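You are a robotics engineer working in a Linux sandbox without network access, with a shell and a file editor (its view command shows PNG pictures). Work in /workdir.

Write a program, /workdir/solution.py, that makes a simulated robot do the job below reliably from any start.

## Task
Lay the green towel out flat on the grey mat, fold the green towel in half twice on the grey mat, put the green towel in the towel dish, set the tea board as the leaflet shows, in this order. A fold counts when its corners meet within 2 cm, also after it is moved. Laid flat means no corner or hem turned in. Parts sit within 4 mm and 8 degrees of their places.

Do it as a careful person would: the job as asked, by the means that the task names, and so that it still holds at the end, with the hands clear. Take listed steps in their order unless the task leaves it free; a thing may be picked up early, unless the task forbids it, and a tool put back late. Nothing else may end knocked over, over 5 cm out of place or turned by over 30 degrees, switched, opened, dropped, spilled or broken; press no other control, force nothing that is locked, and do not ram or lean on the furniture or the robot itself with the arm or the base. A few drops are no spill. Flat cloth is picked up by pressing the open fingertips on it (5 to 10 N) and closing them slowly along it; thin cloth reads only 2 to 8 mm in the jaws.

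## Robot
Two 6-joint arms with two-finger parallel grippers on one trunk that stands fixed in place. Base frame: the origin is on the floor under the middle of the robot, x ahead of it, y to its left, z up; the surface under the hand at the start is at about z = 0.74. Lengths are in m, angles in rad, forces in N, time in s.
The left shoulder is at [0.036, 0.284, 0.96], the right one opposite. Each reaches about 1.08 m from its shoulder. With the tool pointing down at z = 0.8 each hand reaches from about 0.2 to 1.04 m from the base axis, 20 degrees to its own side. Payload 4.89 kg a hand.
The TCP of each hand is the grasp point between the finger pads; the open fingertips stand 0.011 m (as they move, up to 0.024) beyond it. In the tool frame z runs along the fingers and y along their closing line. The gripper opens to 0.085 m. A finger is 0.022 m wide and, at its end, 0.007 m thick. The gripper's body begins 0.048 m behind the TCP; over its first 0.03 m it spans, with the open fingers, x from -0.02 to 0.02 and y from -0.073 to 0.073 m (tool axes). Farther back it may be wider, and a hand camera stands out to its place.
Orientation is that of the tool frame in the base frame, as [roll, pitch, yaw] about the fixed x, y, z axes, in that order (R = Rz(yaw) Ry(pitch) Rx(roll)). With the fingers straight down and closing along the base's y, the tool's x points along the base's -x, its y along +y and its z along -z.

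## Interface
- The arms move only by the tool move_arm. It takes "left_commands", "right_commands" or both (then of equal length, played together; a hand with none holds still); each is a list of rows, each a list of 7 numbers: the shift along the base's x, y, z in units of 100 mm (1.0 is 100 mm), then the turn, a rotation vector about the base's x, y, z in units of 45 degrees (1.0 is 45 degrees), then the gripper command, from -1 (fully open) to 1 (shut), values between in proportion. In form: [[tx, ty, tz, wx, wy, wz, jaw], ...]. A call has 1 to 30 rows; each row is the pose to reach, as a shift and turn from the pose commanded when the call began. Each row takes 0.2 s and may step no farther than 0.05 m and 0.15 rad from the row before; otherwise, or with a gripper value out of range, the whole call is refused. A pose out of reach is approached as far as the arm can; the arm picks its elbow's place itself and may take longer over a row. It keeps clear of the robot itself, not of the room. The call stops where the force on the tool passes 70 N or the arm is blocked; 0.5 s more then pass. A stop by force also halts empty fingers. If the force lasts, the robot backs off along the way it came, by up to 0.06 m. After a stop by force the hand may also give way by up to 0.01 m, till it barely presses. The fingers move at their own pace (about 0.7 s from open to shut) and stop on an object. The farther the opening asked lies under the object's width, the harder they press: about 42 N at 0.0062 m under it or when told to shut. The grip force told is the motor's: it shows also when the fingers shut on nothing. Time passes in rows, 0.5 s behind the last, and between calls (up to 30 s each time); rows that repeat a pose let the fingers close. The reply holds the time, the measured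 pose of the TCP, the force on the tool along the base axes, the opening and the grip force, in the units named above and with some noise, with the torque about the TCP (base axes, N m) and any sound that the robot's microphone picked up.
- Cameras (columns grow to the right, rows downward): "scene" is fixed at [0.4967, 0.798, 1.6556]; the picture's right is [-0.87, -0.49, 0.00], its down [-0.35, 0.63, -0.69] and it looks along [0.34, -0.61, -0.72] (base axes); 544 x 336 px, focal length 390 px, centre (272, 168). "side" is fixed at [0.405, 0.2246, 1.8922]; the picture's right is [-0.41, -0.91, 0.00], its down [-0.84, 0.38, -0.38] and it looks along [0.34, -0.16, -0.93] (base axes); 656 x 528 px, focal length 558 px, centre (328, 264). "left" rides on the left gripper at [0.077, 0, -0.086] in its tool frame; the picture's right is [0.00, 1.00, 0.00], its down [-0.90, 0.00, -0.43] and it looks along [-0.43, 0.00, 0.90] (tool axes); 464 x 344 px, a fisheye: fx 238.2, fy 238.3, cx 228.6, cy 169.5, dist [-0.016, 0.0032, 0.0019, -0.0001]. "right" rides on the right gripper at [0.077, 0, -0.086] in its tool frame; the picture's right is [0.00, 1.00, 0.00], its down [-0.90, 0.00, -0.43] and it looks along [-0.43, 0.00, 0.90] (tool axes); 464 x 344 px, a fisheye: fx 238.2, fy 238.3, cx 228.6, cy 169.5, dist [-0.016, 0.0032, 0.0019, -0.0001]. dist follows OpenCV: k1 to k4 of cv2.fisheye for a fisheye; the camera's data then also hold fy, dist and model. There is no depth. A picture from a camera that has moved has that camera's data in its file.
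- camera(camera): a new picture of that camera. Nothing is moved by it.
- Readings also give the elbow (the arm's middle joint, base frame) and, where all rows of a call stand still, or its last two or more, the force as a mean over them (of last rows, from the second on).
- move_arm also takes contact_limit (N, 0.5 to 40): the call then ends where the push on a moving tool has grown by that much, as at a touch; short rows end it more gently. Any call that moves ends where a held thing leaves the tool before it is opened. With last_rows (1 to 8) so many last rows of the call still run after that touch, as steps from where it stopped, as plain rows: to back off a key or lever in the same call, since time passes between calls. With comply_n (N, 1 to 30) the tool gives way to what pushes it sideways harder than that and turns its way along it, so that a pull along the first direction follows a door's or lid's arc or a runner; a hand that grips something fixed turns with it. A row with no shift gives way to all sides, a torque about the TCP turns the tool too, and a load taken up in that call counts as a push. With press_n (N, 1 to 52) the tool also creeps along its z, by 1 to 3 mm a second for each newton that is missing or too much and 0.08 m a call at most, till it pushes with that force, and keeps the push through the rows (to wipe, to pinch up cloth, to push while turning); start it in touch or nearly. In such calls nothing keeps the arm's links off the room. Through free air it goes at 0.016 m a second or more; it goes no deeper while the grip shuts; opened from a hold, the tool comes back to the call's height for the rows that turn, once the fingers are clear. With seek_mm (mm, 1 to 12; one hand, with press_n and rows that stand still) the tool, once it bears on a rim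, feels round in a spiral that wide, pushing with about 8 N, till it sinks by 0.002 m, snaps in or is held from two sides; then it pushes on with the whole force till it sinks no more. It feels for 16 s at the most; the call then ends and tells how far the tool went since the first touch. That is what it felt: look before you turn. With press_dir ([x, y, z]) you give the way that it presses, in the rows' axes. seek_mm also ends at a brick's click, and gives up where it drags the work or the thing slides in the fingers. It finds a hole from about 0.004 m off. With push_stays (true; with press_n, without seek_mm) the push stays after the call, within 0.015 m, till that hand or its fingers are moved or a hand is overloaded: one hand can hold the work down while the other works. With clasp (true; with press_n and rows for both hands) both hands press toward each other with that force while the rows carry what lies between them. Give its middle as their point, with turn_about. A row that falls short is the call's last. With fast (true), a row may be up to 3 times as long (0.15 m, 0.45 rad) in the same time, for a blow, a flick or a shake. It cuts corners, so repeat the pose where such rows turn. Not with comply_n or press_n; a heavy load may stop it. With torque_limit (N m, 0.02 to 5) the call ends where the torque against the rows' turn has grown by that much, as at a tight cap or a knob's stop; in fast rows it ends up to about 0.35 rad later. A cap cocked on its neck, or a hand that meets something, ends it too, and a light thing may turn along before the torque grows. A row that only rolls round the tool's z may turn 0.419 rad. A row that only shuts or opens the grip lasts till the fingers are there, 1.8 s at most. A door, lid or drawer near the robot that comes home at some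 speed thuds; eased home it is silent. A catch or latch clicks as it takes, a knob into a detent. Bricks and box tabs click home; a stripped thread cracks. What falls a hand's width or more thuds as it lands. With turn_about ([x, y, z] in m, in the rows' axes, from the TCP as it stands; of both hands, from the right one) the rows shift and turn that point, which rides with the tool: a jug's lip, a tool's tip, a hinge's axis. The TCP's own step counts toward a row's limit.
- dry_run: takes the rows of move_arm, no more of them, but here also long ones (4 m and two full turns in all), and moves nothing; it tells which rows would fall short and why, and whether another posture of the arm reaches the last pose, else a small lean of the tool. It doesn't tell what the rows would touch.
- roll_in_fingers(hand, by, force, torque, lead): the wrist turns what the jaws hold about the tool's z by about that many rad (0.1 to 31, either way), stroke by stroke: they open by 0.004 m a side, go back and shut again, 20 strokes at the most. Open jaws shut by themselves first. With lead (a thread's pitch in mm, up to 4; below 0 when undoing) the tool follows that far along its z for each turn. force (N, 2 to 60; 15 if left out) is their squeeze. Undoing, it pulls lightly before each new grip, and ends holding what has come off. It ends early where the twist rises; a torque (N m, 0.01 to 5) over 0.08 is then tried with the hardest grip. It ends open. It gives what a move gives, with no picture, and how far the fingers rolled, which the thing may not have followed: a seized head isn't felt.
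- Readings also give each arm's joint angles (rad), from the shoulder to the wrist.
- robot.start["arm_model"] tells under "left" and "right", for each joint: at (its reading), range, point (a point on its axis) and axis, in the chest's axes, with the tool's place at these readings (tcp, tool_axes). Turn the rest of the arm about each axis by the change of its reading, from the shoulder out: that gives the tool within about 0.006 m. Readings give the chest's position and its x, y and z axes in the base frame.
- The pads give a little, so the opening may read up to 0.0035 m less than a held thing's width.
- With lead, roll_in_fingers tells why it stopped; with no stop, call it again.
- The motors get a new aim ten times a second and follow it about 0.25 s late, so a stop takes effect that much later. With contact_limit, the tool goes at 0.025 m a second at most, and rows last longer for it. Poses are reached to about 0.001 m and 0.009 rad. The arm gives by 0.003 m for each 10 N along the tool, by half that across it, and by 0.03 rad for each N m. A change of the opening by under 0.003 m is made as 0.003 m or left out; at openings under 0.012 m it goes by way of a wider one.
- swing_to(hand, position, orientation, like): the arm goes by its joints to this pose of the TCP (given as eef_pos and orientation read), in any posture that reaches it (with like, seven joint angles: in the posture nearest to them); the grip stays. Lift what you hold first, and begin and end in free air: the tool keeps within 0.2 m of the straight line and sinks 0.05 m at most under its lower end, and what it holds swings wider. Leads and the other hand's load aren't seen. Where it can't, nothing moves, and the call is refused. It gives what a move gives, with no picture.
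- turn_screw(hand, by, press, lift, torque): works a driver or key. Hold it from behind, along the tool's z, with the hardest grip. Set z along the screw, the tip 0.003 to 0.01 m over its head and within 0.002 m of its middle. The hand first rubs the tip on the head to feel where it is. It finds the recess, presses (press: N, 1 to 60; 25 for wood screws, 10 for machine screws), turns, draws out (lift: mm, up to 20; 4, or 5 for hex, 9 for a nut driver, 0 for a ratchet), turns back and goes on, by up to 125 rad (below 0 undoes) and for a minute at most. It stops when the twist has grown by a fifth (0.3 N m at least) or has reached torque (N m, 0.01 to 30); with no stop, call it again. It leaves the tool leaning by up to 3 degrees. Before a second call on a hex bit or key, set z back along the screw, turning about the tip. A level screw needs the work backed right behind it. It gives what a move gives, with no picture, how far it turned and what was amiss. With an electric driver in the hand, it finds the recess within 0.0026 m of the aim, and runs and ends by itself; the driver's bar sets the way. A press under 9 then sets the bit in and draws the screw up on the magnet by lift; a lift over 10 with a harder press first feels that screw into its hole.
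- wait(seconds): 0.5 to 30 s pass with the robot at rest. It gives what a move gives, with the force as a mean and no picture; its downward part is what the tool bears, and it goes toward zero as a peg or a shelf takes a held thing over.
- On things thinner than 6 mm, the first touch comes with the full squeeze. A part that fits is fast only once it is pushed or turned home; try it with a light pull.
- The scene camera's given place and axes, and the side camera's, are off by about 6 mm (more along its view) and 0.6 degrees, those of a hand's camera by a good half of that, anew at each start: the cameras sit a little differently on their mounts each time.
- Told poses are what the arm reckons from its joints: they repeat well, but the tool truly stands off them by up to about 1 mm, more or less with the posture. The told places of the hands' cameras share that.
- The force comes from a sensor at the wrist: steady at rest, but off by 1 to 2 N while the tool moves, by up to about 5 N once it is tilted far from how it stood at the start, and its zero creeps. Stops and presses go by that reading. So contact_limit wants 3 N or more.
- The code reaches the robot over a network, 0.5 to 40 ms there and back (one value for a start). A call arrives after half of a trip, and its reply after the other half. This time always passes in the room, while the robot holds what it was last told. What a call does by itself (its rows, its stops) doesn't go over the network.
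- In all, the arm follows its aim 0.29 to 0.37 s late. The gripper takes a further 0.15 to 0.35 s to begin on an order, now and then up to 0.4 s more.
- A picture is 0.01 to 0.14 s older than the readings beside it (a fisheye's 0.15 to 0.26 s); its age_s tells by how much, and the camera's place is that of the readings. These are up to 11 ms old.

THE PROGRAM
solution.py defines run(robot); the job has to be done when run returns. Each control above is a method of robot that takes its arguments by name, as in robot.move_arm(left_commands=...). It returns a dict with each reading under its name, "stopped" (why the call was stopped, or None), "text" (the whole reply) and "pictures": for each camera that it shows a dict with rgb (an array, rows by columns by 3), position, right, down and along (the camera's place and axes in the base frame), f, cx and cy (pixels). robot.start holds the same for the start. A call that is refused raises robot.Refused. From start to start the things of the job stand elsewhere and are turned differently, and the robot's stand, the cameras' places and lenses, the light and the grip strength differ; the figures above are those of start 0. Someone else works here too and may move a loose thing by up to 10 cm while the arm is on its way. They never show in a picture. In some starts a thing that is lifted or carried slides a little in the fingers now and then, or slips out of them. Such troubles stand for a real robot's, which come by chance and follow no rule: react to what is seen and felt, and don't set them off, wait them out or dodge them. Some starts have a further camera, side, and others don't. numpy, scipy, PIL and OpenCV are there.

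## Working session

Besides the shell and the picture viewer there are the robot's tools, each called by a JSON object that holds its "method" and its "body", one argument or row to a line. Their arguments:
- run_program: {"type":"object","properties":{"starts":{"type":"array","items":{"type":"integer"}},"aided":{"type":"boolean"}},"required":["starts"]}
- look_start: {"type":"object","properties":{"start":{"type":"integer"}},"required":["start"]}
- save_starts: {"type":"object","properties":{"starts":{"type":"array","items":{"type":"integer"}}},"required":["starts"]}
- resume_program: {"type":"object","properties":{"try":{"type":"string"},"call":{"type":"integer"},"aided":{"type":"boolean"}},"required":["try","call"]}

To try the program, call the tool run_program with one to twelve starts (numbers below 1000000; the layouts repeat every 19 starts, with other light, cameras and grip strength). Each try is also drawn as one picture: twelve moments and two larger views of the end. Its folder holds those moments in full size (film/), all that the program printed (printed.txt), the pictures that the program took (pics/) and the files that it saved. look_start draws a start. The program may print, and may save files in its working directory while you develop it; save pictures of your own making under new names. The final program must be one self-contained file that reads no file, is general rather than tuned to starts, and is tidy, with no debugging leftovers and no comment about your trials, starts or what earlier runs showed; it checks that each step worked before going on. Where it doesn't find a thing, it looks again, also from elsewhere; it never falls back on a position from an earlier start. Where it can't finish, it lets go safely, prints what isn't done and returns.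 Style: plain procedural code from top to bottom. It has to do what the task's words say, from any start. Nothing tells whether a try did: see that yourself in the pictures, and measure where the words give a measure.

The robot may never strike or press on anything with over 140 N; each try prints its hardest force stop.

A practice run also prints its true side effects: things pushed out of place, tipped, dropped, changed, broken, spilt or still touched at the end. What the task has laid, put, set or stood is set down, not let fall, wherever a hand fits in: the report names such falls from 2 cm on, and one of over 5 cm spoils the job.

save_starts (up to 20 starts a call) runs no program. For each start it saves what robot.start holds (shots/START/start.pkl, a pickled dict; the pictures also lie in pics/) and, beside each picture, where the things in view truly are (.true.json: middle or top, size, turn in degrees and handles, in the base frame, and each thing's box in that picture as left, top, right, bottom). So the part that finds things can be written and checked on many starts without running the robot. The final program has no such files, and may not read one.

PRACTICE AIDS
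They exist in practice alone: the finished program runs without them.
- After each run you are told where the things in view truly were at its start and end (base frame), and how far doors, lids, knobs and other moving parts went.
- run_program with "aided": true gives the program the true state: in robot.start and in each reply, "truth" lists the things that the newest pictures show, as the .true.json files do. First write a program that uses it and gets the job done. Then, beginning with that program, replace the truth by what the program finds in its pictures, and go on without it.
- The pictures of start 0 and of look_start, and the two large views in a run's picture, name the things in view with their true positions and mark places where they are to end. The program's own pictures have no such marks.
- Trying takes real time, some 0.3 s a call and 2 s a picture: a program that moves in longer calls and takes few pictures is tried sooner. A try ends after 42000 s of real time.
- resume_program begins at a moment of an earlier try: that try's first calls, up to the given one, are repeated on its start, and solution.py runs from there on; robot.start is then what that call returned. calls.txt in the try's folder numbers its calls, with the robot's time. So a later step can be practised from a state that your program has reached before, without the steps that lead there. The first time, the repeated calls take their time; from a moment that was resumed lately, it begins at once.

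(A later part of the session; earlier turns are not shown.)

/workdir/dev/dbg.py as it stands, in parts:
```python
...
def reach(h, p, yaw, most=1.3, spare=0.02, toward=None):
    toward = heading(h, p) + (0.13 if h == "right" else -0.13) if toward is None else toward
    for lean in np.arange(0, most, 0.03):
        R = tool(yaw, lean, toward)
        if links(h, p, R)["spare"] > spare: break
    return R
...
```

```bash
cd /workdir && ls && wc -l dev/*.py && cat dev/lib.py
```

```text
__pycache__
dev
mk.sh
montage.py
pics
runs
shots
solution.py
start0
v
  106 dev/dbg.py
   27 dev/e1.py
   60 dev/e2.py
   20 dev/e3.py
   11 dev/e4.py
   75 dev/e5.py
   38 dev/fake.py
  149 dev/lib.py
   28 dev/off.py
  514 total
import numpy as np
import cv2
from scipy.spatial.transform import Rotation as Rot

HANDS = ("left", "right")
DOWN = np.diag([-1.0, 1.0, -1.0])
S = {}


def unit(v):
    v = np.asarray(v, float)
    return v / (np.linalg.norm(v) + 1e-12)


def turn(axis, angle):
    return Rot.from_rotvec(unit(axis) * angle).as_matrix()


def tool(yaw=0.0, lean=0.0, toward=0.0):
    """Fingers down, turned by yaw, then leaned so that they point toward that heading."""
    return turn([np.sin(toward), -np.cos(toward), 0], lean) @ turn([0, 0, 1], yaw) @ DOWN


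def begin(robot):
    S.update(robot=robot, now=robot.start, jaw={})
    for h in HANDS:
        w = robot.start[h + "_gripper_width"]
        S["jaw"][h] = 0.0 if w < 0.015 else w


def pose(h):
    r = S["now"]
    return np.array(r[h + "_eef_pos"]), Rot.from_euler("xyz", r[h + "_orientation"]).as_matrix()


def note(r):
    S["now"] = r
    return r


def rows_for(h, path):
    p0, R0 = pose(h)
    return [[*((p - p0) / 0.1), *(Rot.from_matrix(R @ R0.T).as_rotvec() / (np.pi / 4)),
             float(np.clip(1 - 2 * w / 0.085, -1, 1))] for p, R, w in path]


def move(left=None, right=None, step=0.04, spin=0.14, hold=0, **opts):
    """Each hand gets a list of waypoints (p, R, opening); None entries keep the last."""
    goals = {h: g for h, g in (("left", left), ("right", right)) if g is not None}
    goals = {h: (g if isinstance(g, list) else [g]) for h, g in goals.items()}
    last = {h: (*pose(h), S["jaw"][h]) for h in goals}
    paths = {h: [] for h in goals}
    for k in range(max(map(len, goals.values()))):
        nxt, n = {}, 1
        for h, g in goals.items():
            w = tuple(g[min(k, len(g) - 1)]) + (None,) * 3
            nxt[h] = tuple(last[h][i] if w[i] is None else w[i] for i in range(3))
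            n = max(n, np.linalg.norm(nxt[h][0] - last[h][0]) / step,
                    Rot.from_matrix(nxt[h][1] @ last[h][1].T).magnitude() / spin)
        n = int(np.ceil(n))
        for h in goals:
            (a, A, u), (b, B, v) = last[h], nxt[h]
            rv = Rot.from_matrix(B @ A.T).as_rotvec()
            paths[h] += [(a + (np.asarray(b) - a) * t, Rot.from_rotvec(rv * t).as_matrix() @ A, u + (v - u) * t)
                         for t in np.arange(1, n + 1) / n]
            last[h] = (np.asarray(b, float), B, v)
    for h in goals:
        paths[h] += [paths[h][-1]] * hold
    for h in goals:
        for p, R, _ in paths[h]:
            if not feasible(h, p, R, 0.0):
                log("INFEASIBLE", h, p.round(3), links(h, p, R))
                raise RuntimeError("infeasible path")
    total = len(paths[h])
    for i in range(0, total, 30):
        r = note(S["robot"].move_arm(**{h + "_commands": rows_for(h, paths[h][i:i + 30]) for h in goals}, **opts))
        for h in goals:
            S["jaw"][h] = paths[h][i:i + 30][-1][2]
        if r["stopped"]:
            break
        if "out of reach" in r["text"]:
            say("SHORT")
            raise RuntimeError("short")
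    return r


def go(h, *way, **opts):
    return move(**{h: list(way)}, **opts)


def shot(cam):
    return S["robot"].camera(camera=cam)["pictures"][cam]


def axes(pic):
    return np.array([pic["right"], pic["down"], pic["along"]], float)


def project(pic, P):
    q = (np.asarray(P, float) - pic["position"]) @ axes(pic).T
    if "dist" not in pic:
        return q[..., :2] / np.maximum(q[..., 2:], 1e-6) * pic["f"] + [pic["cx"], pic["cy"]]
    r = np.hypot(q[..., 0], q[..., 1]) + 1e-12
    t = np.arctan2(r, q[..., 2])
    d = t * (1 + sum(k * t ** (2 * i + 2) for i, k in enumerate(pic["dist"]))) / r
    return q[..., :2] * d[..., None] * [pic["f"], pic["fy"]] + [pic["cx"], pic["cy"]]


def rays(pic, uv):
    m = (np.asarray(uv, float) - [pic["cx"], pic["cy"]]) / [pic["f"], pic.get("fy", pic["f"])]
    if "dist" not in pic:
        q = np.concatenate([m, np.ones_like(m[..., :1])], -1)
    else:
        d = np.linalg.norm(m, axis=-1, keepdims=True) + 1e-12
        t = d
        for _ in range(5):
            t = d / (1 + sum(k * t ** (2 * i + 2) for i, k in enumerate(pic["dist"])))
        q = np.concatenate([m / d * np.sin(t), np.cos(t)], -1)
    q = q @ axes(pic)
    return q / np.linalg.norm(q, axis=-1, keepdims=True)


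def on_plane(pic, uv, z):
    d = rays(pic, uv)
    return pic["position"] + d * ((z - pic["position"][2]) / d[..., 2:])


def links(h, p, R):
    """Elbow, forearm end and wrist centre for a tool pose, the reach to spare and the last joint's turn."""
    model = S["robot"].start["arm_model"][h]
    base = np.array(model["point"][0]) + S["robot"].start["chest position"]
    side = 1.0 if h == "right" else -1.0
    wrist = p - 0.242 * R[:, 2]
    d = wrist - base
    a = np.arctan2(d[1], d[0]) - side * np.arcsin(min(1.0, 0.134 / np.hypot(d[0], d[1])))
    out, across = np.array([np.cos(a), np.sin(a), 0]), np.array([-np.sin(a), np.cos(a), 0])
    u = unit(np.cross(R[:, 2], across))
    end = wrist - 0.1 * u - side * 0.134 * across
    r, z = (end - base) @ out, (end - base)[2]
    far = np.hypot(r, z)
    rise = np.arctan2(z, r) + np.arccos(np.clip((far ** 2 + 0.425 ** 2 - 0.392 ** 2) / (0.85 * far), -1, 1))
    elbow = base + 0.425 * (np.cos(rise) * out + [0, 0, np.sin(rise)])
    return dict(elbow=elbow, end=end, wrist=wrist, across=side * across, spare=0.817 - far,
                roll=np.arctan2(-R[:, 1] @ -u * -1, -R[:, 0] @ u), skew=abs(R[:, 2] @ across))


def feasible(h, p, R, spare=0.015):
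    k = links(h, p, R)
    return k["spare"] > spare and k["skew"] < 0.93 and abs(k["roll"]) < 3.0 and min(k["end"][2], k["wrist"][2]) > 0.82
```

```bash
cd /workdir && cat dev/dbg.py && cat dev/e5.py && cat dev/fake.py && cat dev/off.py && cat mk.sh
```

```text
import pickle as _pk, time as _time
_N = [0]
_T0 = _time.time()
def log(*a):
    with open("log.txt", "a") as f: print(*a, file=f)

def keep(name, obj):
    _N[0] += 1
    _pk.dump(obj, open(f"k{_N[0]:03d}_{name}.pkl", "wb"))

def truth(name, r=None):
    r = r or S["now"]
    return [x for x in (r.get("truth") or []) if x["name"] == name]

def snap(cam, name=""):
    r = S["robot"].camera(camera=cam)
    p = dict(r["pictures"][cam]); p["truth"] = r.get("truth"); p["tcp"] = {h: pose(h) for h in HANDS}
    keep(cam + "_" + name, p)
    t = truth("green towel", r)
    if t:
        log("   towel", name, "open", t[0].get("lies_open"), "own", t[0].get("own_corners"), "top", t[0].get("top_z"))
        S["own"] = np.array(t[0]["own_corners"])
    return p

def own():
    t = truth("green towel")
    if not t:
        for cam in ("side", "scene", "left", "right"):
            t = truth("green towel", S["robot"].camera(camera=cam))
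            if t: break
    return np.array(t[0]["own_corners"])

def say(tag, r=None):
    r = r or S["now"]
    extra = [l for l in r["text"].split("\n") if not l.startswith(("left_", "right_", "time_s", "chest", "stopped")) and "joints allow" not in l]
    log(tag, "t=%.1f" % r["time_s"], "wall=%.0f" % (_time.time() - _T0), (r["stopped"] or "")[:60], *[f"| {h[0]} {r[h+'_eef_pos']} F{r[h+'_wrist_force']} w={r[h+'_gripper_width']}" for h in HANDS], *extra)

def V(*a): return np.array(a, float)
def flat(a): return V(np.cos(a), np.sin(a), 0)
def heading(h, p):
    d = V(p[0] - 0.06, p[1] - (0.42 if h == "left" else -0.42))
    return np.arctan2(d[1], d[0]) + (1 if h == "left" else -1) * np.arcsin(0.134 / np.linalg.norm(d))
def point(head, lean, roll=0.0):
    return tool(head, lean, head) @ turn([0, 0, 1], roll)
def tip_len(w):
    return 0.024 - 0.05715 * (1 - np.sqrt(1 - ((w / 2 - 0.0054) / 0.05715) ** 2))
def over(xy, R, w, z=0.741):
    """TCP at which the fingertips just touch the surface at xy."""
    low = R[:, 2] * tip_len(w) + R[:, 0] * 0.011 * np.clip(-R[2, 0] * 10, -1, 1)
    return V(xy[0], xy[1], z) - low
def pinch(h, xy, R, w=0.045, force=7, z=0.743):
    p = over(xy, R, w, z)
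    go(h, (p + [0, 0, 0.05], R, w), (p + [0, 0, 0.004],), step=0.045)
    go(h, (None,), hold=3, press_n=force, press_dir=[0, 0, -1]); say("pressed")
    go(h, *[(None, None, w * (1 - t)) for t in np.arange(1, 7) / 6], hold=1, press_n=force, press_dir=[0, 0, -1]); say("pinched")
def need_lean(h, xy, head, z=0.76, spare=0.025):
    for lean in np.arange(0, 1.3, 0.05):
        if links(h, V(xy[0], xy[1], z), point(head, lean))["spare"] > spare: break
    return lean
def survey(my, name):
    go("left", (pose("left")[0] * [1, 1, 0] + [0, 0, max(0.9, pose("left")[0][2])],), (V(0.76, my, 1.08), point(0, 0.12), 0.085), step=0.048, hold=1)
    return snap("left", name)
def take_heap():
    c = np.array(truth("green towel")[0]["centre"])
    my = S["my"] = truth("grey mat")[0]["top"][1]
    R = tool(-0.3, 0.45, -0.7)
    z = R[:, 2]
    g = V(c[0], c[1], 0.77)
    p, _ = pose("right")
    move(right=[(V(p[0], p[1], max(p[2], 1.1)),), (V(0.8, c[1], 1.05), R, 0.06), (g - 0.06 * z, R), (g,)],
         left=[(V(0.5, my + 0.05, 1.12), point(-0.2, 0.8))], step=0.048)
    go("right", (None, None, 0.0)); say("shut")
    return my
def hand_over(my):
    p, _ = pose("right")
    G = V(0.74, my - 0.22, 1.30)
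    move(right=[(p + [-0.03, 0.02, 0.25],), (V(0.8, my - 0.45, 1.2), point(0.3, 0.9)), (G, point(heading("right", G), 1.35))],
         left=[(V(0.58, my - 0.12, 1.08), point(-0.3, 1.4), 0.07)], step=0.048, hold=3); say("carried")
    snap("left", "bell")
    T = S["own"][np.argmin(S["own"][:, 2])]
    Rl = point(-0.3, 1.9)
    t = T + [0, 0, 0.008]
    go("left", (t - 0.08 * Rl[:, 2], Rl), (t,))
    go("left", (None, None, 0.0)); say("corner")
    H = V(0.74, my - 0.10, 1.24)
    d = np.linalg.norm(pose("right")[0] - pose("left")[0])
    move(left=[(H, point(-0.3, 1.2))], right=[(H + 0.8 * d * V(0.3, -0.95, 0), point(0.5, 1.2))])
    go("right", (None, None, 0.085))
    return H

def which():
    sig = {0:0.5228,1:0.5703,2:0.6114,3:0.6881,4:0.6177,5:0.5573,6:0.5538,7:0.6676,8:0.5516,9:0.6831,10:0.5944,11:0.6646,12:0.6473,13:0.6341,14:0.5341,15:0.5735,16:0.5489,17:0.6543,18:0.5749}
    return min(sig, key=lambda k: abs(sig[k] - S["robot"].start["left_eef_pos"][0]))
def reach(h, p, yaw, most=1.3, spare=0.02, toward=None):
    toward = heading(h, p) + (0.13 if h == "right" else -0.13) if toward is None else toward
    for lean in np.arange(0, most, 0.03):
        R = tool(yaw, lean, toward)
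        if links(h, p, R)["spare"] > spare: break
    return R
def stretch(most=0.07):
    a, b = pose("left")[0], pose("right")[0]
    u = unit(a - b)
    move(left=[(a + u * most,)], contact_limit=3.5, step=0.02); say("stretched")
    d = np.linalg.norm(pose("left")[0] - pose("right")[0]); log("span", d)
    return d

def pinch(h, xy, R, w=0.045, force=7, z=0.743, n=3):
    p = over(xy, R, w, z)
    go(h, (p + [0, 0, 0.05], R, w), (p + [0, 0, 0.003],), step=0.045)
    go(h, (None,), hold=2, press_n=force, press_dir=[0, 0, -1]); say("pressed")
    go(h, *[(None, None, w * (1 - t)) for t in np.arange(1, n + 1) / n], press_n=force, press_dir=[0, 0, -1]); say("pinched")

def lay(pr, pl, back, yaw_r, yaw_l, length, low=0.775):
    """pr, pl: where the hands end; back: unit vector from there toward the trailing end."""
    ways = {"left": [], "right": []}
    for t in np.linspace(1, 0, 5):
        for h, p, yaw in (("right", pr, yaw_r), ("left", pl, yaw_l)):
            q = V(p[0], p[1], low) + back * t * (length + 0.015) + [0, 0, t * length]
            ways[h].append((q, reach(h, q, yaw)))
    return ways

def run(robot):
    begin(robot)
    n = which()
    my = take_heap()
    hand_over(my)
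    H = V(0.72, my - 0.15, 1.43)
    hd = heading("right", H)
    pr = pose("right")[0]
    move(right=[(pr - 0.10 * pose("right")[1][:, 2],), (V(H[0], H[1], 1.07) - 0.2 * flat(hd), point(hd, 1.0), 0.07)],
         left=[(H * [1, 1, 0] + [0, 0, 1.3], point(-0.2, 1.3)), (H,)], hold=2, step=0.048); say("hang")
    snap("right", "hang")
    T = S["own"][np.argmin(S["own"][:, 2])]
    W = V(0.70, my - 0.17, 1.02)
    Rr = point(hd, 1.65)
    t = W + [0, 0, 0.008]
    move(left=[(pose("left")[0] + W - T,)], right=[(t - 0.09 * Rr[:, 2], Rr)], hold=2)
    snap("right", "near")
    T = S["own"][np.argmin(S["own"][:, 2])]
    go("right", (T + [0, 0, 0.008],))
    go("right", (None, None, 0.0)); say("second corner")
    d = np.linalg.norm(pose("left")[0] - pose("right")[0]) - 0.015
    u = flat(np.pi / 4); back = flat(3 * np.pi / 4)
    A = V(0.635, my - 0.15, 0)
    w = lay(A, A + u * d, back, 0.78, -1.7, 0.22)
    move(left=[(w["left"][0][0] + [0, 0, 0.15], point(-0.2, 0.7, 1.0)), w["left"][0]], right=[(w["right"][0][0] + [0, 0, 0.08], point(0.8, 0.8)), w["right"][0]])
    d = stretch(0.05) - 0.006
    snap("side", "diag"); snap("scene", "diag")
    w = lay(A, A + u * d, back, 0.78, -1.7, 0.22)
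    move(**w); say("triangle")
    go("left", (None, None, 0.05))
    survey(my, "triangle")
    o = S["own"]
    apex = o[np.argsort((o - A) @ back)[-2:]]
    q = apex.mean(0) - 0.08 * back
    pinch("left", q, tool(np.pi / 4))
    p = pose("left")[0]
    go("left", (p + [0, 0, 0.05] - 0.03 * back,), (p + [0, 0, 0.05] - 0.14 * back,), (p + [0, 0, 0.02] - 0.15 * back,), (None, None, 0.05)); say("peeled")
    survey(my, "peeled")
    o = S["own"]
    D = o[np.argmax((o - A) @ back)]
    variant = {0: (0.022, 0), 1: (0.022, 0), 3: (0.012, 0), 5: (0.012, 0), 6: (0.03, 1), 12: (0.03, 1)}.get(n, (0.022, 0))
    yaw = np.pi / 4 - variant[1] * np.pi / 2
    pinch("left", D - back * variant[0], tool(yaw))
    d = np.linalg.norm(pose("left")[0] - pose("right")[0]) - 0.02
    phi = {7: -0.4, 12: -0.4, 9: -0.25, 17: -0.25}.get(n, 0.0)
    far, u = flat(phi), flat(phi + np.pi / 2)
    A = V(0.80, my - 0.01, 0) - 0.14 * (far + u) + (V(-0.02, -0.01, 0) if phi else V(-0.02, -0.03, 0))
    w = lay(A, A + u * d, far, 0.78 + phi, yaw + phi, 0.29, 0.77)
    go("left", (pose("left")[0] + [0, 0, 0.04],)); say("lifted"); snap("left", "corner")
    move(left=[w["left"][2], w["left"][0]], right=[w["right"][2], w["right"][0]])
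    d = stretch(0.06) - 0.004
    snap("side", "sheet"); snap("scene", "sheet")
    w = lay(A, A + u * d, far, 0.78 + phi, yaw + phi, 0.29, 0.77)
    move(**w); say("laid")
    snap("left", "laid"); snap("right", "laid")
    move(left=[(None, None, 0.04)], right=[(None, None, 0.04)])
    pl, pr = pose("left")[0], pose("right")[0]
    move(left=[(pl + [-0.01, 0.01, 0.08],)], right=[(pr + [-0.01, -0.01, 0.08],), (V(0.5, my - 0.45, 1.0), point(0.5, 0.3))])
    survey(my, "flat")
"""Kinematic stand-in for the robot: runs solution.py offline to catch errors in paths."""
import sys, pickle, json, glob, os, numpy as np
from scipy.spatial.transform import Rotation as Rot
class Fake:
    class Refused(Exception): pass
    def __init__(s, i):
        s.start = pickle.load(open(f'/workdir/shots/{i}/start.pkl','rb'))
        th={}
        for f in glob.glob(f'/workdir/shots/{i}/pics/*.true.json'):
            for t in json.load(open(f))['things']: th[(t['name'],str(t.get('centre',t.get('top'))))]=t
        s.start['truth']=list(th.values()); s.now=dict(s.start); s.held=None
    def move_arm(s, **k):
        n=dict(s.now)
        for h in ('left','right'):
            rows=k.get(h+'_commands')
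            if rows:
                a=np.array([[0]*7]+rows,float); f=3 if k.get('fast') else 1
                assert len(rows)<=30 and np.linalg.norm(np.diff(a[:,:3],axis=0),axis=1).max()<=0.5*f
                n[h+'_eef_pos']=(np.array(n[h+'_eef_pos'])+a[-1,:3]*.1).round(4).tolist()
                n[h+'_orientation']=(Rot.from_rotvec(a[-1,3:6]*np.pi/4)*Rot.from_euler('xyz',n[h+'_orientation'])).as_euler('xyz').tolist()
                n[h+'_gripper_width']=max(0.0015,(1-a[-1,6])*.0425); n['time_s']=s.now['time_s']+.2*len(rows)+.5
                if a[-1,6]>.9 and s.now[h+'_gripper_width']>0.01: s.held=h
        MYS=[t for t in n["truth"] if t["name"]=="grey mat"][0]["top"][1]
        if s.held:
            p=np.array(n[s.held+'_eef_pos'])
            for t in n['truth']:
                if t['name']=='green towel': t['own_corners']=(np.array([[0,0,-(.4 if p[2]>1.35 else .2)],[.05,0,-.15],[0,.05,-.1],[0,0,0]])+p).tolist() if n["time_s"]<33 else [[.635,MYS-.15,.74],[.635,MYS+.14,.74],[.635,MYS+.14,.74],[.92,MYS+.14,.74]]
        s.now=n; return n
    def camera(s, camera): return s.now
    def wait(s, seconds): return s.now
if __name__=='__main__':
    os.makedirs('/tmp/fake',exist_ok=True); os.chdir('/tmp/fake')
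    for i in map(int,sys.argv[1:]):
        if os.path.exists('log.txt'): os.remove('log.txt')
        g={}; exec(compile(open('/workdir/solution.py').read(),'solution.py','exec'),g); r=Fake(i)
        try: g['run'](r); print(i,'ok',round(r.now['time_s']))
        except Exception as e:
            import traceback; print(i,traceback.format_exc()[-500:]); print(open('log.txt').read()[-500:])
import sys, pickle, glob, json
sys.path.insert(0,'/workdir'); sys.path.insert(0,'/workdir/dev')
from lib import *
from montage import montage
class FR: pass
def load_start(i):
    r=FR(); r.start=pickle.load(open(f'/workdir/shots/{i}/start.pkl','rb')); begin(r); return r.start
def tri(obs):
    A=np.zeros((3,3)); b=np.zeros(3)
    for pic,uv in obs:
        d=rays(pic,uv); M=np.eye(3)-np.outer(d,d); A+=M; b+=M@pic['position']
    return np.linalg.solve(A,b)
def L(f): return pickle.load(open(f,'rb'))
def bgr(p): return np.ascontiguousarray(p['rgb'][...,::-1])
def T(p,name): return [t for t in (p.get('truth') or []) if t['name']==name]
def topview(p,x0,x1,y0,y1,res=0.001,z=0.742):
    X,Y=np.meshgrid(np.arange(x1,x0,-res),np.arange(y1,y0,-res),indexing='ij')
    uv=project(p,np.stack([X,Y,np.full_like(X,z)],-1)).astype(np.float32)
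    return cv2.remap(bgr(p),uv[...,0],uv[...,1],cv2.INTER_CUBIC)
def marked(p):
    im=bgr(p).copy()
    for t in T(p,'green towel'):
        for c in t['own_corners']: cv2.circle(im,tuple(project(p,c).astype(int)),4,(0,0,255),1)
    return im
def top(p,my,res=0.001):
    q=dict(p); q['rgb']=marked(p)[...,::-1]
    return topview(q,0.56,1.08,my-0.26,my+0.26,res)
MY={i:0.37 for i in range(19)}; MY.update({6:.27,8:.27,7:.47,12:.47,9:.42,17:.42,16:.32})
#!/bin/bash
cd /workdir; cat dev/lib.py dev/dbg.py "$@" > solution.py; python3 -m py_compile solution.py
```

```bash
cd /workdir && python3 - <<'E'
s=open('dev/dbg.py').read()
s=s.replace("def reach(h, p, yaw, most=1.3, spare=0.02, toward=None):","def reach(h, p, yaw, most=1.3, spare=None, toward=None):\n    spare = spare or (0.02 if h == 'right' else 0.06)")
open('dev/dbg.py','w').write(s)
E
./mk.sh dev/e5.py && python3 dev/fake.py 0 1 3 5 6 12; cat v/layouts.txt | head -30
```

```text
0 ok 63
1 ok 63
3 ok 63
5 ok 63
6 ok 62
12 ok 63
== 0 [0.5228, 0.2013, 1.0197] [0.6637, -0.3459, 1.021] [0.0002, 0.0, 0.9601] [('scene', (336, 544), [0.5, 0.8, 1.66], 390.0), ('side', (528, 656), [0.4, 0.22, 1.89], 558.3)]
    clay teapot (0.761, -0.162, 0.766) [0.106, 0.059, 0.052] -94.0  
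    green towel (0.973, -0.197, 0.758)   0.32 0.798
    grey mat (0.81, 0.37, 0.741) [0.42, 0.42] -90.0  
    tasting cup (0.64, -0.26, 0.757) [0.046, 0.046, 0.034] -64.0  
    tasting cup (0.642, -0.185, 0.757) [0.046, 0.046, 0.034] -84.0  
    tasting cup (0.653, -0.111, 0.757) [0.046, 0.046, 0.034] 87.0  
    tea board (0.643, 0.024, 0.75) [0.176, 0.138, 0.021] 92.0  
    tea strainer (0.716, -0.289, 0.759) [0.041, 0.041, 0.039] -172.0  
    teapot lid (0.779, -0.257, 0.756) [0.043, 0.043, 0.032] -94.0  
    towel dish (0.885, 0.027, 0.744) [0.194, 0.194] -90.0  
== 1 [0.5703, 0.277, 1.0251] [0.6738, -0.3602, 1.0594] [-0.0, 0.0, 0.9601] [('scene', (336, 544), [1.31, 0.65, 1.57], 289.9), ('side', (528, 656), [0.17, 0.91, 1.17], 535.9)]
    clay teapot (0.734, -0.101, 0.766) [0.106, 0.059, 0.052] -88.0  
    green towel (0.935, -0.209, 0.76)   0.28 0.805
    grey mat (0.81, 0.37, 0.741) [0.42, 0.42] -90.0  
    tasting cup (0.624, -0.267, 0.757) [0.046, 0.046, 0.034] 140.0  
    tasting cup (0.64, -0.066, 0.757) [0.046, 0.046, 0.034] 58.0  
    tasting cup (0.653, -0.192, 0.757) [0.046, 0.046, 0.034] -93.0  
    tea board (0.672, 0.113, 0.751) [0.176, 0.138, 0.021] 94.0  
    tea strainer (0.711, -0.262, 0.759) [0.041, 0.041, 0.039] -79.0  
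    teapot lid (0.781, -0.259, 0.756) [0.043, 0.043, 0.032] -95.0  
    towel dish (0.885, 0.027, 0.744) [0.194, 0.194] -90.0  
== 2 [0.6114, 0.2508, 1.0759] [0.653, -0.3156, 1.0419] [0.0, 0.0, 0.96] [('scene', (336, 544), [0.14, 1.12, 1.62], 461.6), ('side', (528, 656), [0.56, 0.08, 1.9], 622.6)]
    clay teapot (0.712, -0.158, 0.766) [0.106, 0.059, 0.052] -95.0  
    green towel (0.919, -0.218, 0.76)   0.26 0.803
    grey mat (0.81, 0.37, 0.741) [0.42, 0.42] -90.0  
    tasting cup (0.616, -0.28, 0.757) [0.046, 0.046, 0.034] -101.0  
    tasting cup (0.63, -0.193, 0.757) [0.046, 0.046, 0.034] 175.0  
    tasting cup (0.636, -0.12, 0.757) [0.046, 0.046, 0.034] -82.0  
    tea board (0.671, 0.03, 0.75) [0.176, 0.138, 0.021] -100.0  
```

{"method": "run_program", "body": {
  "starts": [0,1,3,5,6,12],
  "aided": true
}}

```text
start 0: the program crashed; ended at 35 s after 16 calls; force stops 0; side effects: tea cloth is still touched; picture: runs/007_start0/film.png
truly, at the start (base frame, m): green towel middle [0.973, -0.197, 0.758], its own corners [[0.983, -0.15, 0.741], [1.053, -0.249, 0.766], [0.984, -0.303, 0.741], [0.864, -0.089, 0.741]], 32% lying open; grey mat top [0.81, 0.37, 0.741], turned -90.0 degrees; towel dish top [0.885, 0.027, 0.744], turned -90.0 degrees; tea board middle [0.643, 0.024, 0.75], turned 92.0 degrees; clay teapot middle [0.761, -0.162, 0.766], turned -94.0 degrees; tea strainer middle [0.716, -0.289, 0.759], turned -172.0 degrees; teapot lid middle [0.779, -0.257, 0.756], turned -94.0 degrees; tasting cup middle [0.653, -0.111, 0.757], turned 87.0 degrees; tasting cup middle [0.642, -0.185, 0.757], turned -84.0 degrees; tasting cup middle [0.64, -0.26, 0.757], turned -64.0 degrees; leaflet middle [0.57, -0.447, 0.873],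 turned 0.0 degrees; brown sugar jar middle [0.605, -0.605, 0.807], turned 0.0 degrees; syrup stand middle [0.77, -0.65, 0.764], turned 0.0 degrees; pump collar middle [0.495, -0.63, 0.755], turned 0.0 degrees; honey jar middle [0.935, -0.605, 0.807], turned 0.0 degrees
truly, at the end (base frame, m): green towel middle [0.703, 0.628, 0.814], its own corners [[0.757, 0.678, 1.002], [0.725, 0.678, 0.825], [0.718, 0.564, 0.742], [0.658, 0.574, 0.742]], 16% lying open; grey mat top [0.81, 0.37, 0.741], turned -90.0 degrees; towel dish top [0.885, 0.027, 0.744], turned -90.0 degrees; tea board middle [0.643, 0.024, 0.75], turned 92.0 degrees; clay teapot middle [0.761, -0.162, 0.766], turned -94.0 degrees; tea strainer middle [0.716, -0.289, 0.759], turned -172.0 degrees; teapot lid middle [0.779, -0.257, 0.756], turned -94.0 degrees; tasting cup middle [0.653, -0.111, 0.757], turned 87.0 degrees; tasting cup middle [0.642, -0.185, 0.757], turned -84.0 degrees; tasting cup middle [0.64, -0.26, 0.757], turned -64.0 degrees; red staff t-shirt middle [0.786, 0.692, 0.784], its own corners (two of the hem, then the upper outer ends) [[0.829, 0.792, 0.742], [0.811, 0.76, 0.741], [0.747, 0.79, 0.77], [0.761, 0.79, 0.744]], the middle of its top edge [0.762, 0.629, 0.81], 12% lying open; folded staff t-shirt middle [0.807, 0.967, 0.769], turned -89.0 degrees
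Traceback (most recent call last):
  File "solution.py", line 298, in run
    d = stretch(0.05) - 0.006
        ~~~~~~~^^^^^^
  File "solution.py", line 254, in stretch
    move(left=[(a + u * most,)], contact_limit=3.5, step=0.02); say("stretched")
    ~~~~^^^^^^^^^^^^^^^^^^^^^^^^^^^^^^^^^^^^^^^^^^^^^^^^^^^^^^
  File "solution.py", line 83, in move
    raise RuntimeError("short")
RuntimeError: short

start 1: the program ran to its end; ended at 96 s after 44 calls; force stops 0; side effects: none; picture: runs/007_start1/film.png
truly, at the start (base frame, m): green towel middle [0.935, -0.209, 0.76], its own corners [[0.973, -0.142, 0.741], [1.008, -0.274, 0.741], [0.902, -0.201, 0.791], [0.902, -0.085, 0.741]], 28% lying open; grey mat top [0.81, 0.37, 0.741], turned -90.0 degrees; towel dish top [0.885, 0.027, 0.744], turned -90.0 degrees; tea board middle [0.672, 0.113, 0.751], turned 94.0 degrees; clay teapot middle [0.734, -0.101, 0.766], turned -88.0 degrees; tea strainer middle [0.711, -0.262, 0.759], turned -79.0 degrees; teapot lid middle [0.781, -0.259, 0.756], turned -95.0 degrees; tasting cup middle [0.64, -0.066, 0.757], turned 58.0 degrees; tasting cup middle [0.653, -0.192, 0.757], turned -93.0 degrees; tasting cup middle [0.624, -0.267, 0.757], turned 140.0 degrees; leaflet middle [0.57, -0.447, 0.873], turned 0.0 degrees; brown sugar jar middle [0.605, -0.605, 0.807], turned 0.0 degrees; syrup stand middle [0.77, -0.65, 0.764], turned 0.0 degrees; honey jar middle [0.935, -0.605, 0.807], turned 0.0 degrees; pump collar middle [0.495, -0.63, 0.755], turned 0.0 degrees
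truly, at the end (base frame, m): green towel middle [0.761, 0.319, 0.747], its own corners [[0.904, 0.429, 0.742], [0.893, 0.179, 0.742], [0.63, 0.208, 0.777], [0.71, 0.342, 0.742]], 73% lying open; grey mat top [0.81, 0.37, 0.741], turned -90.0 degrees; towel dish top [0.885, 0.027, 0.744], turned -90.0 degrees; tea board middle [0.672, 0.113, 0.751], turned 94.0 degrees; clay teapot middle [0.734, -0.101, 0.766], turned -88.0 degrees; tea strainer middle [0.711, -0.262, 0.759], turned -79.0 degrees; teapot lid middle [0.781, -0.259, 0.756], turned -95.0 degrees; tasting cup middle [0.64, -0.066, 0.757], turned 58.0 degrees; tasting cup middle [0.653, -0.192, 0.757], turned -93.0 degrees; tasting cup middle [0.624, -0.267, 0.757], turned 140.0 degrees; leaflet middle [0.57, -0.447, 0.873], turned 0.0 degrees; red staff t-shirt middle [0.787, 0.693, 0.786], its own corners (two of the hem, then the upper outer ends) [[0.829, 0.792, 0.742], [0.811, 0.76, 0.741], [0.747, 0.79, 0.77], [0.761, 0.79, 0.744]], the middle of its top edge [0.765, 0.635, 0.818], 12% lying open

start 3: the program ran to its end; ended at 98 s after 44 calls; force stops 0; side effects: none; picture: runs/007_start3/film.png
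truly, at the start (base frame, m): green towel middle [0.945, -0.203, 0.764], its own corners [[0.981, -0.145, 0.762], [1.006, -0.266, 0.741], [0.917, -0.206, 0.796], [0.934, -0.113, 0.741]], 25% lying open; grey mat top [0.81, 0.37, 0.741], turned -90.0 degrees; towel dish top [0.885, 0.027, 0.744], turned -90.0 degrees; tea board middle [0.668, 0.039, 0.75], turned -86.0 degrees; clay teapot middle [0.71, -0.15, 0.766], turned -102.0 degrees; tea strainer middle [0.72, -0.275, 0.759], turned 125.0 degrees; teapot lid middle [0.804, -0.28, 0.756], turned -96.0 degrees; tasting cup middle [0.625, -0.101, 0.757], turned -92.0 degrees; tasting cup middle [0.619, -0.171, 0.757], turned -87.0 degrees; tasting cup middle [0.635, -0.269, 0.757], turned -79.0 degrees; leaflet middle [0.57, -0.447, 0.873], turned 0.0 degrees; brown sugar jar middle [0.605, -0.605, 0.807], turned 0.0 degrees; towel dish middle [0.885, 0.027, 0.75], turned -90.0 degrees; syrup stand middle [0.77, -0.65, 0.764], turned 0.0 degrees; honey jar middle [0.935, -0.605, 0.807], turned 0.0 degrees; pump collar middle [0.495, -0.63, 0.755], turned 0.0 degrees
truly, at the end (base frame, m): green towel middle [0.749, 0.335, 0.747], its own corners [[0.868, 0.394, 0.751], [0.884, 0.349, 0.744], [0.626, 0.186, 0.75], [0.674, 0.384, 0.746]], 58% lying open; grey mat top [0.81, 0.37, 0.741], turned -90.0 degrees; towel dish top [0.885, 0.027, 0.744], turned -90.0 degrees; tea board middle [0.668, 0.039, 0.75], turned -86.0 degrees; clay teapot middle [0.71, -0.15, 0.766], turned -102.0 degrees; tea strainer middle [0.72, -0.275, 0.759], turned 125.0 degrees; teapot lid middle [0.804, -0.28, 0.756], turned -96.0 degrees; tasting cup middle [0.625, -0.101, 0.757], turned -92.0 degrees; tasting cup middle [0.619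, -0.171, 0.757], turned -87.0 degrees; tasting cup middle [0.635, -0.269, 0.757], turned -79.0 degrees; leaflet middle [0.57, -0.447, 0.873], turned 0.0 degrees; red staff t-shirt middle [0.787, 0.693, 0.786], its own corners (two of the hem, then the upper outer ends) [[0.829, 0.792, 0.742], [0.811, 0.76, 0.741], [0.747, 0.79, 0.77], [0.761, 0.79, 0.744]], the middle of its top edge [0.765, 0.635, 0.818], 12% lying open

start 5: the program ran to its end; ended at 88 s after 44 calls; force stops 0; side effects: none; picture: runs/007_start5/film.png
truly, at the start (base frame, m): green towel middle [0.935, -0.214, 0.759], its own corners [[0.974, -0.144, 0.741], [0.998, -0.277, 0.741], [0.902, -0.192, 0.776], [0.895, -0.11, 0.741]], 26% lying open; grey mat top [0.81, 0.37, 0.741], turned -90.0 degrees; towel dish top [0.885, 0.027, 0.744], turned -90.0 degrees; tea board middle [0.676, 0.031, 0.75], turned -82.0 degrees; clay teapot middle [0.726, -0.144, 0.766], turned 94.0 degrees; tea strainer middle [0.732, -0.299, 0.759], turned 3.0 degrees; teapot lid middle [0.779, -0.237, 0.756], turned -95.0 degrees; tasting cup middle [0.651, -0.119, 0.757], turned -86.0 degrees; tasting cup middle [0.622, -0.186, 0.757], turned -79.0 degrees; tasting cup middle [0.648, -0.269, 0.757], turned -10.0 degrees; leaflet middle [0.57, -0.447, 0.873], turned 0.0 degrees; brown sugar jar middle [0.605, -0.605, 0.807], turned 0.0 degrees
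truly, at the end (base frame, m): green towel middle [0.826, 0.226, 0.759], its own corners [[0.928, 0.218, 0.742], [0.837, 0.285, 0.778], [0.858, 0.176, 0.758], [0.643, 0.197, 0.752]], 26% lying open; grey mat top [0.81, 0.37, 0.741], turned -90.0 degrees; towel dish top [0.885, 0.027, 0.744], turned -90.0 degrees; tea board middle [0.676, 0.031, 0.75], turned -82.0 degrees; clay teapot middle [0.726, -0.144, 0.766], turned 94.0 degrees; tea strainer middle [0.732, -0.299, 0.759], turned 3.0 degrees; teapot lid middle [0.779, -0.237, 0.756], turned -95.0 degrees; tasting cup middle [0.651, -0.119, 0.757], turned -86.0 degrees; tasting cup middle [0.622, -0.186, 0.757], turned -79.0 degrees; tasting cup middle [0.648, -0.269, 0.757], turned -10.0 degrees; leaflet middle [0.57, -0.447, 0.873], turned 0.0 degrees; red staff t-shirt middle [0.787, 0.693, 0.786], its own corners (two of the hem, then the upper outer ends) [[0.829, 0.792, 0.742], [0.811, 0.76, 0.741], [0.747, 0.79, 0.77], [0.761, 0.79, 0.744]], the middle of its top edge [0.765, 0.635, 0.818], 12% lying open

start 6: the program ran to its end; ended at 89 s after 44 calls; force stops 0; side effects: none; picture: runs/007_start6/film.png
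truly, at the start (base frame, m): green towel middle [0.919, -0.318, 0.76], its own corners [[0.963, -0.247, 0.741], [0.989, -0.376, 0.741], [0.889, -0.307, 0.781], [0.885, -0.214, 0.741]], 26% lying open; grey mat top [0.81, 0.27, 0.741], turned -90.0 degrees; towel dish top [0.885, -0.073, 0.744], turned -90.0 degrees; tea board middle [0.666, -0.048, 0.75], turned -106.0 degrees; clay teapot middle [0.742, -0.265, 0.766], turned -26.0 degrees; tea strainer middle [0.716, -0.382, 0.759], turned -162.0 degrees; teapot lid middle [0.785, -0.356, 0.756], turned -94.0 degrees; tasting cup middle [0.634, -0.205, 0.757], turned -9.0 degrees; tasting cup middle [0.625, -0.331, 0.757], turned -89.0 degrees; tasting cup middle [0.627, -0.394, 0.757], turned -4.0 degrees; leaflet middle [0.57, -0.546, 0.873], turned 0.0 degrees; brown sugar jar middle [0.605, -0.705, 0.807], turned 0.0 degrees; towel dish middle [0.885, -0.073, 0.75], turned -90.0 degrees
truly, at the end (base frame, m): green towel middle [0.768, 0.229, 0.747], its own corners [[0.878, 0.224, 0.744], [0.916, 0.351, 0.742], [0.609, 0.352, 0.756], [0.637, 0.098, 0.742]], 66% lying open; grey mat top [0.81, 0.27, 0.741], turned -90.0 degrees; towel dish top [0.885, -0.073, 0.744], turned -90.0 degrees; tea board middle [0.666, -0.048, 0.75], turned -106.0 degrees; clay teapot middle [0.742, -0.265, 0.766], turned -26.0 degrees; tea strainer middle [0.716, -0.382, 0.759], turned -162.0 degrees; teapot lid middle [0.785, -0.356, 0.756], turned -94.0 degrees; tasting cup middle [0.634, -0.205, 0.757], turned -9.0 degrees; tasting cup middle [0.625, -0.331, 0.757], turned -89.0 degrees; tasting cup middle [0.627, -0.394, 0.757], turned -4.0 degrees; leaflet middle [0.57, -0.546, 0.873], turned 0.0 degrees; red staff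 t-shirt middle [0.786, 0.593, 0.785], its own corners (two of the hem, then the upper outer ends) [[0.829, 0.692, 0.742], [0.811, 0.66, 0.741], [0.747, 0.69, 0.77], [0.761, 0.69, 0.744]], the middle of its top edge [0.764, 0.535, 0.818], 12% lying open

start 12: the program crashed; ended at 24 s after 10 calls; force stops 0; side effects: none; picture: runs/007_start12/film.png
truly, at the start (base frame, m): green towel middle [0.932, -0.106, 0.761], its own corners [[0.981, -0.043, 0.741], [1.011, -0.173, 0.743], [0.91, -0.126, 0.792], [0.903, 0.003, 0.742]], 30% lying open; grey mat top [0.81, 0.47, 0.741], turned -90.0 degrees; towel dish top [0.885, 0.127, 0.744], turned -90.0 degrees; tea board middle [0.666, 0.113, 0.75], turned -93.0 degrees; clay teapot middle [0.733, -0.051, 0.766], turned -96.0 degrees; tea strainer middle [0.716, -0.174, 0.759], turned 15.0 degrees; teapot lid middle [0.794, -0.188, 0.756], turned -88.0 degrees; tasting cup middle [0.625, -0.02, 0.757], turned 85.0 degrees; tasting cup middle [0.649, -0.096, 0.757], turned -89.0 degrees; tasting cup middle [0.629, -0.174, 0.757], turned -87.0 degrees; leaflet middle [0.57, -0.347, 0.873], turned 0.0 degrees; brown sugar jar middle [0.605, -0.505, 0.807], turned 0.0 degrees; towel dish middle [0.885, 0.127, 0.75], turned -90.0 degrees; syrup stand middle [0.77, -0.55, 0.764], turned 0.0 degrees; honey jar middle [0.935, -0.505, 0.807], turned 0.0 degrees
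truly, at the end (base frame, m): green towel middle [0.779, 0.273, 0.755], its own corners [[0.737, 0.293, 0.742], [0.931, 0.301, 0.76], [0.692, 0.208, 0.741], [0.662, 0.214, 0.754]], 25% lying open; grey mat top [0.81, 0.47, 0.741], turned -90.0 degrees; towel dish top [0.885, 0.127, 0.744], turned -90.0 degrees; tea board middle [0.666, 0.113, 0.75], turned -93.0 degrees; clay teapot middle [0.733, -0.051, 0.766], turned -96.0 degrees; tea strainer middle [0.716, -0.174, 0.759], turned 15.0 degrees; teapot lid middle [0.794, -0.188, 0.756], turned -88.0 degrees; tasting cup middle [0.625, -0.02, 0.757], turned 85.0 degrees; tasting cup middle [0.649, -0.096, 0.757], turned -89.0 degrees; tasting cup middle [0.629, -0.174, 0.757], turned -87.0 degrees
Traceback (most recent call last):
  File "solution.py", line 288, in run
    move(left=[(pose("left")[0] + W - T,)], right=[(t - 0.09 * Rr[:, 2], Rr)], hold=2)
    ~~~~^^^^^^^^^^^^^^^^^^^^^^^^^^^^^^^^^^^^^^^^^^^^^^^^^^^^^^^^^^^^^^^^^^^^^^^^^^^^^^
  File "solution.py", line 73, in move
    raise RuntimeError("infeasible path")
RuntimeError: infeasible path
```

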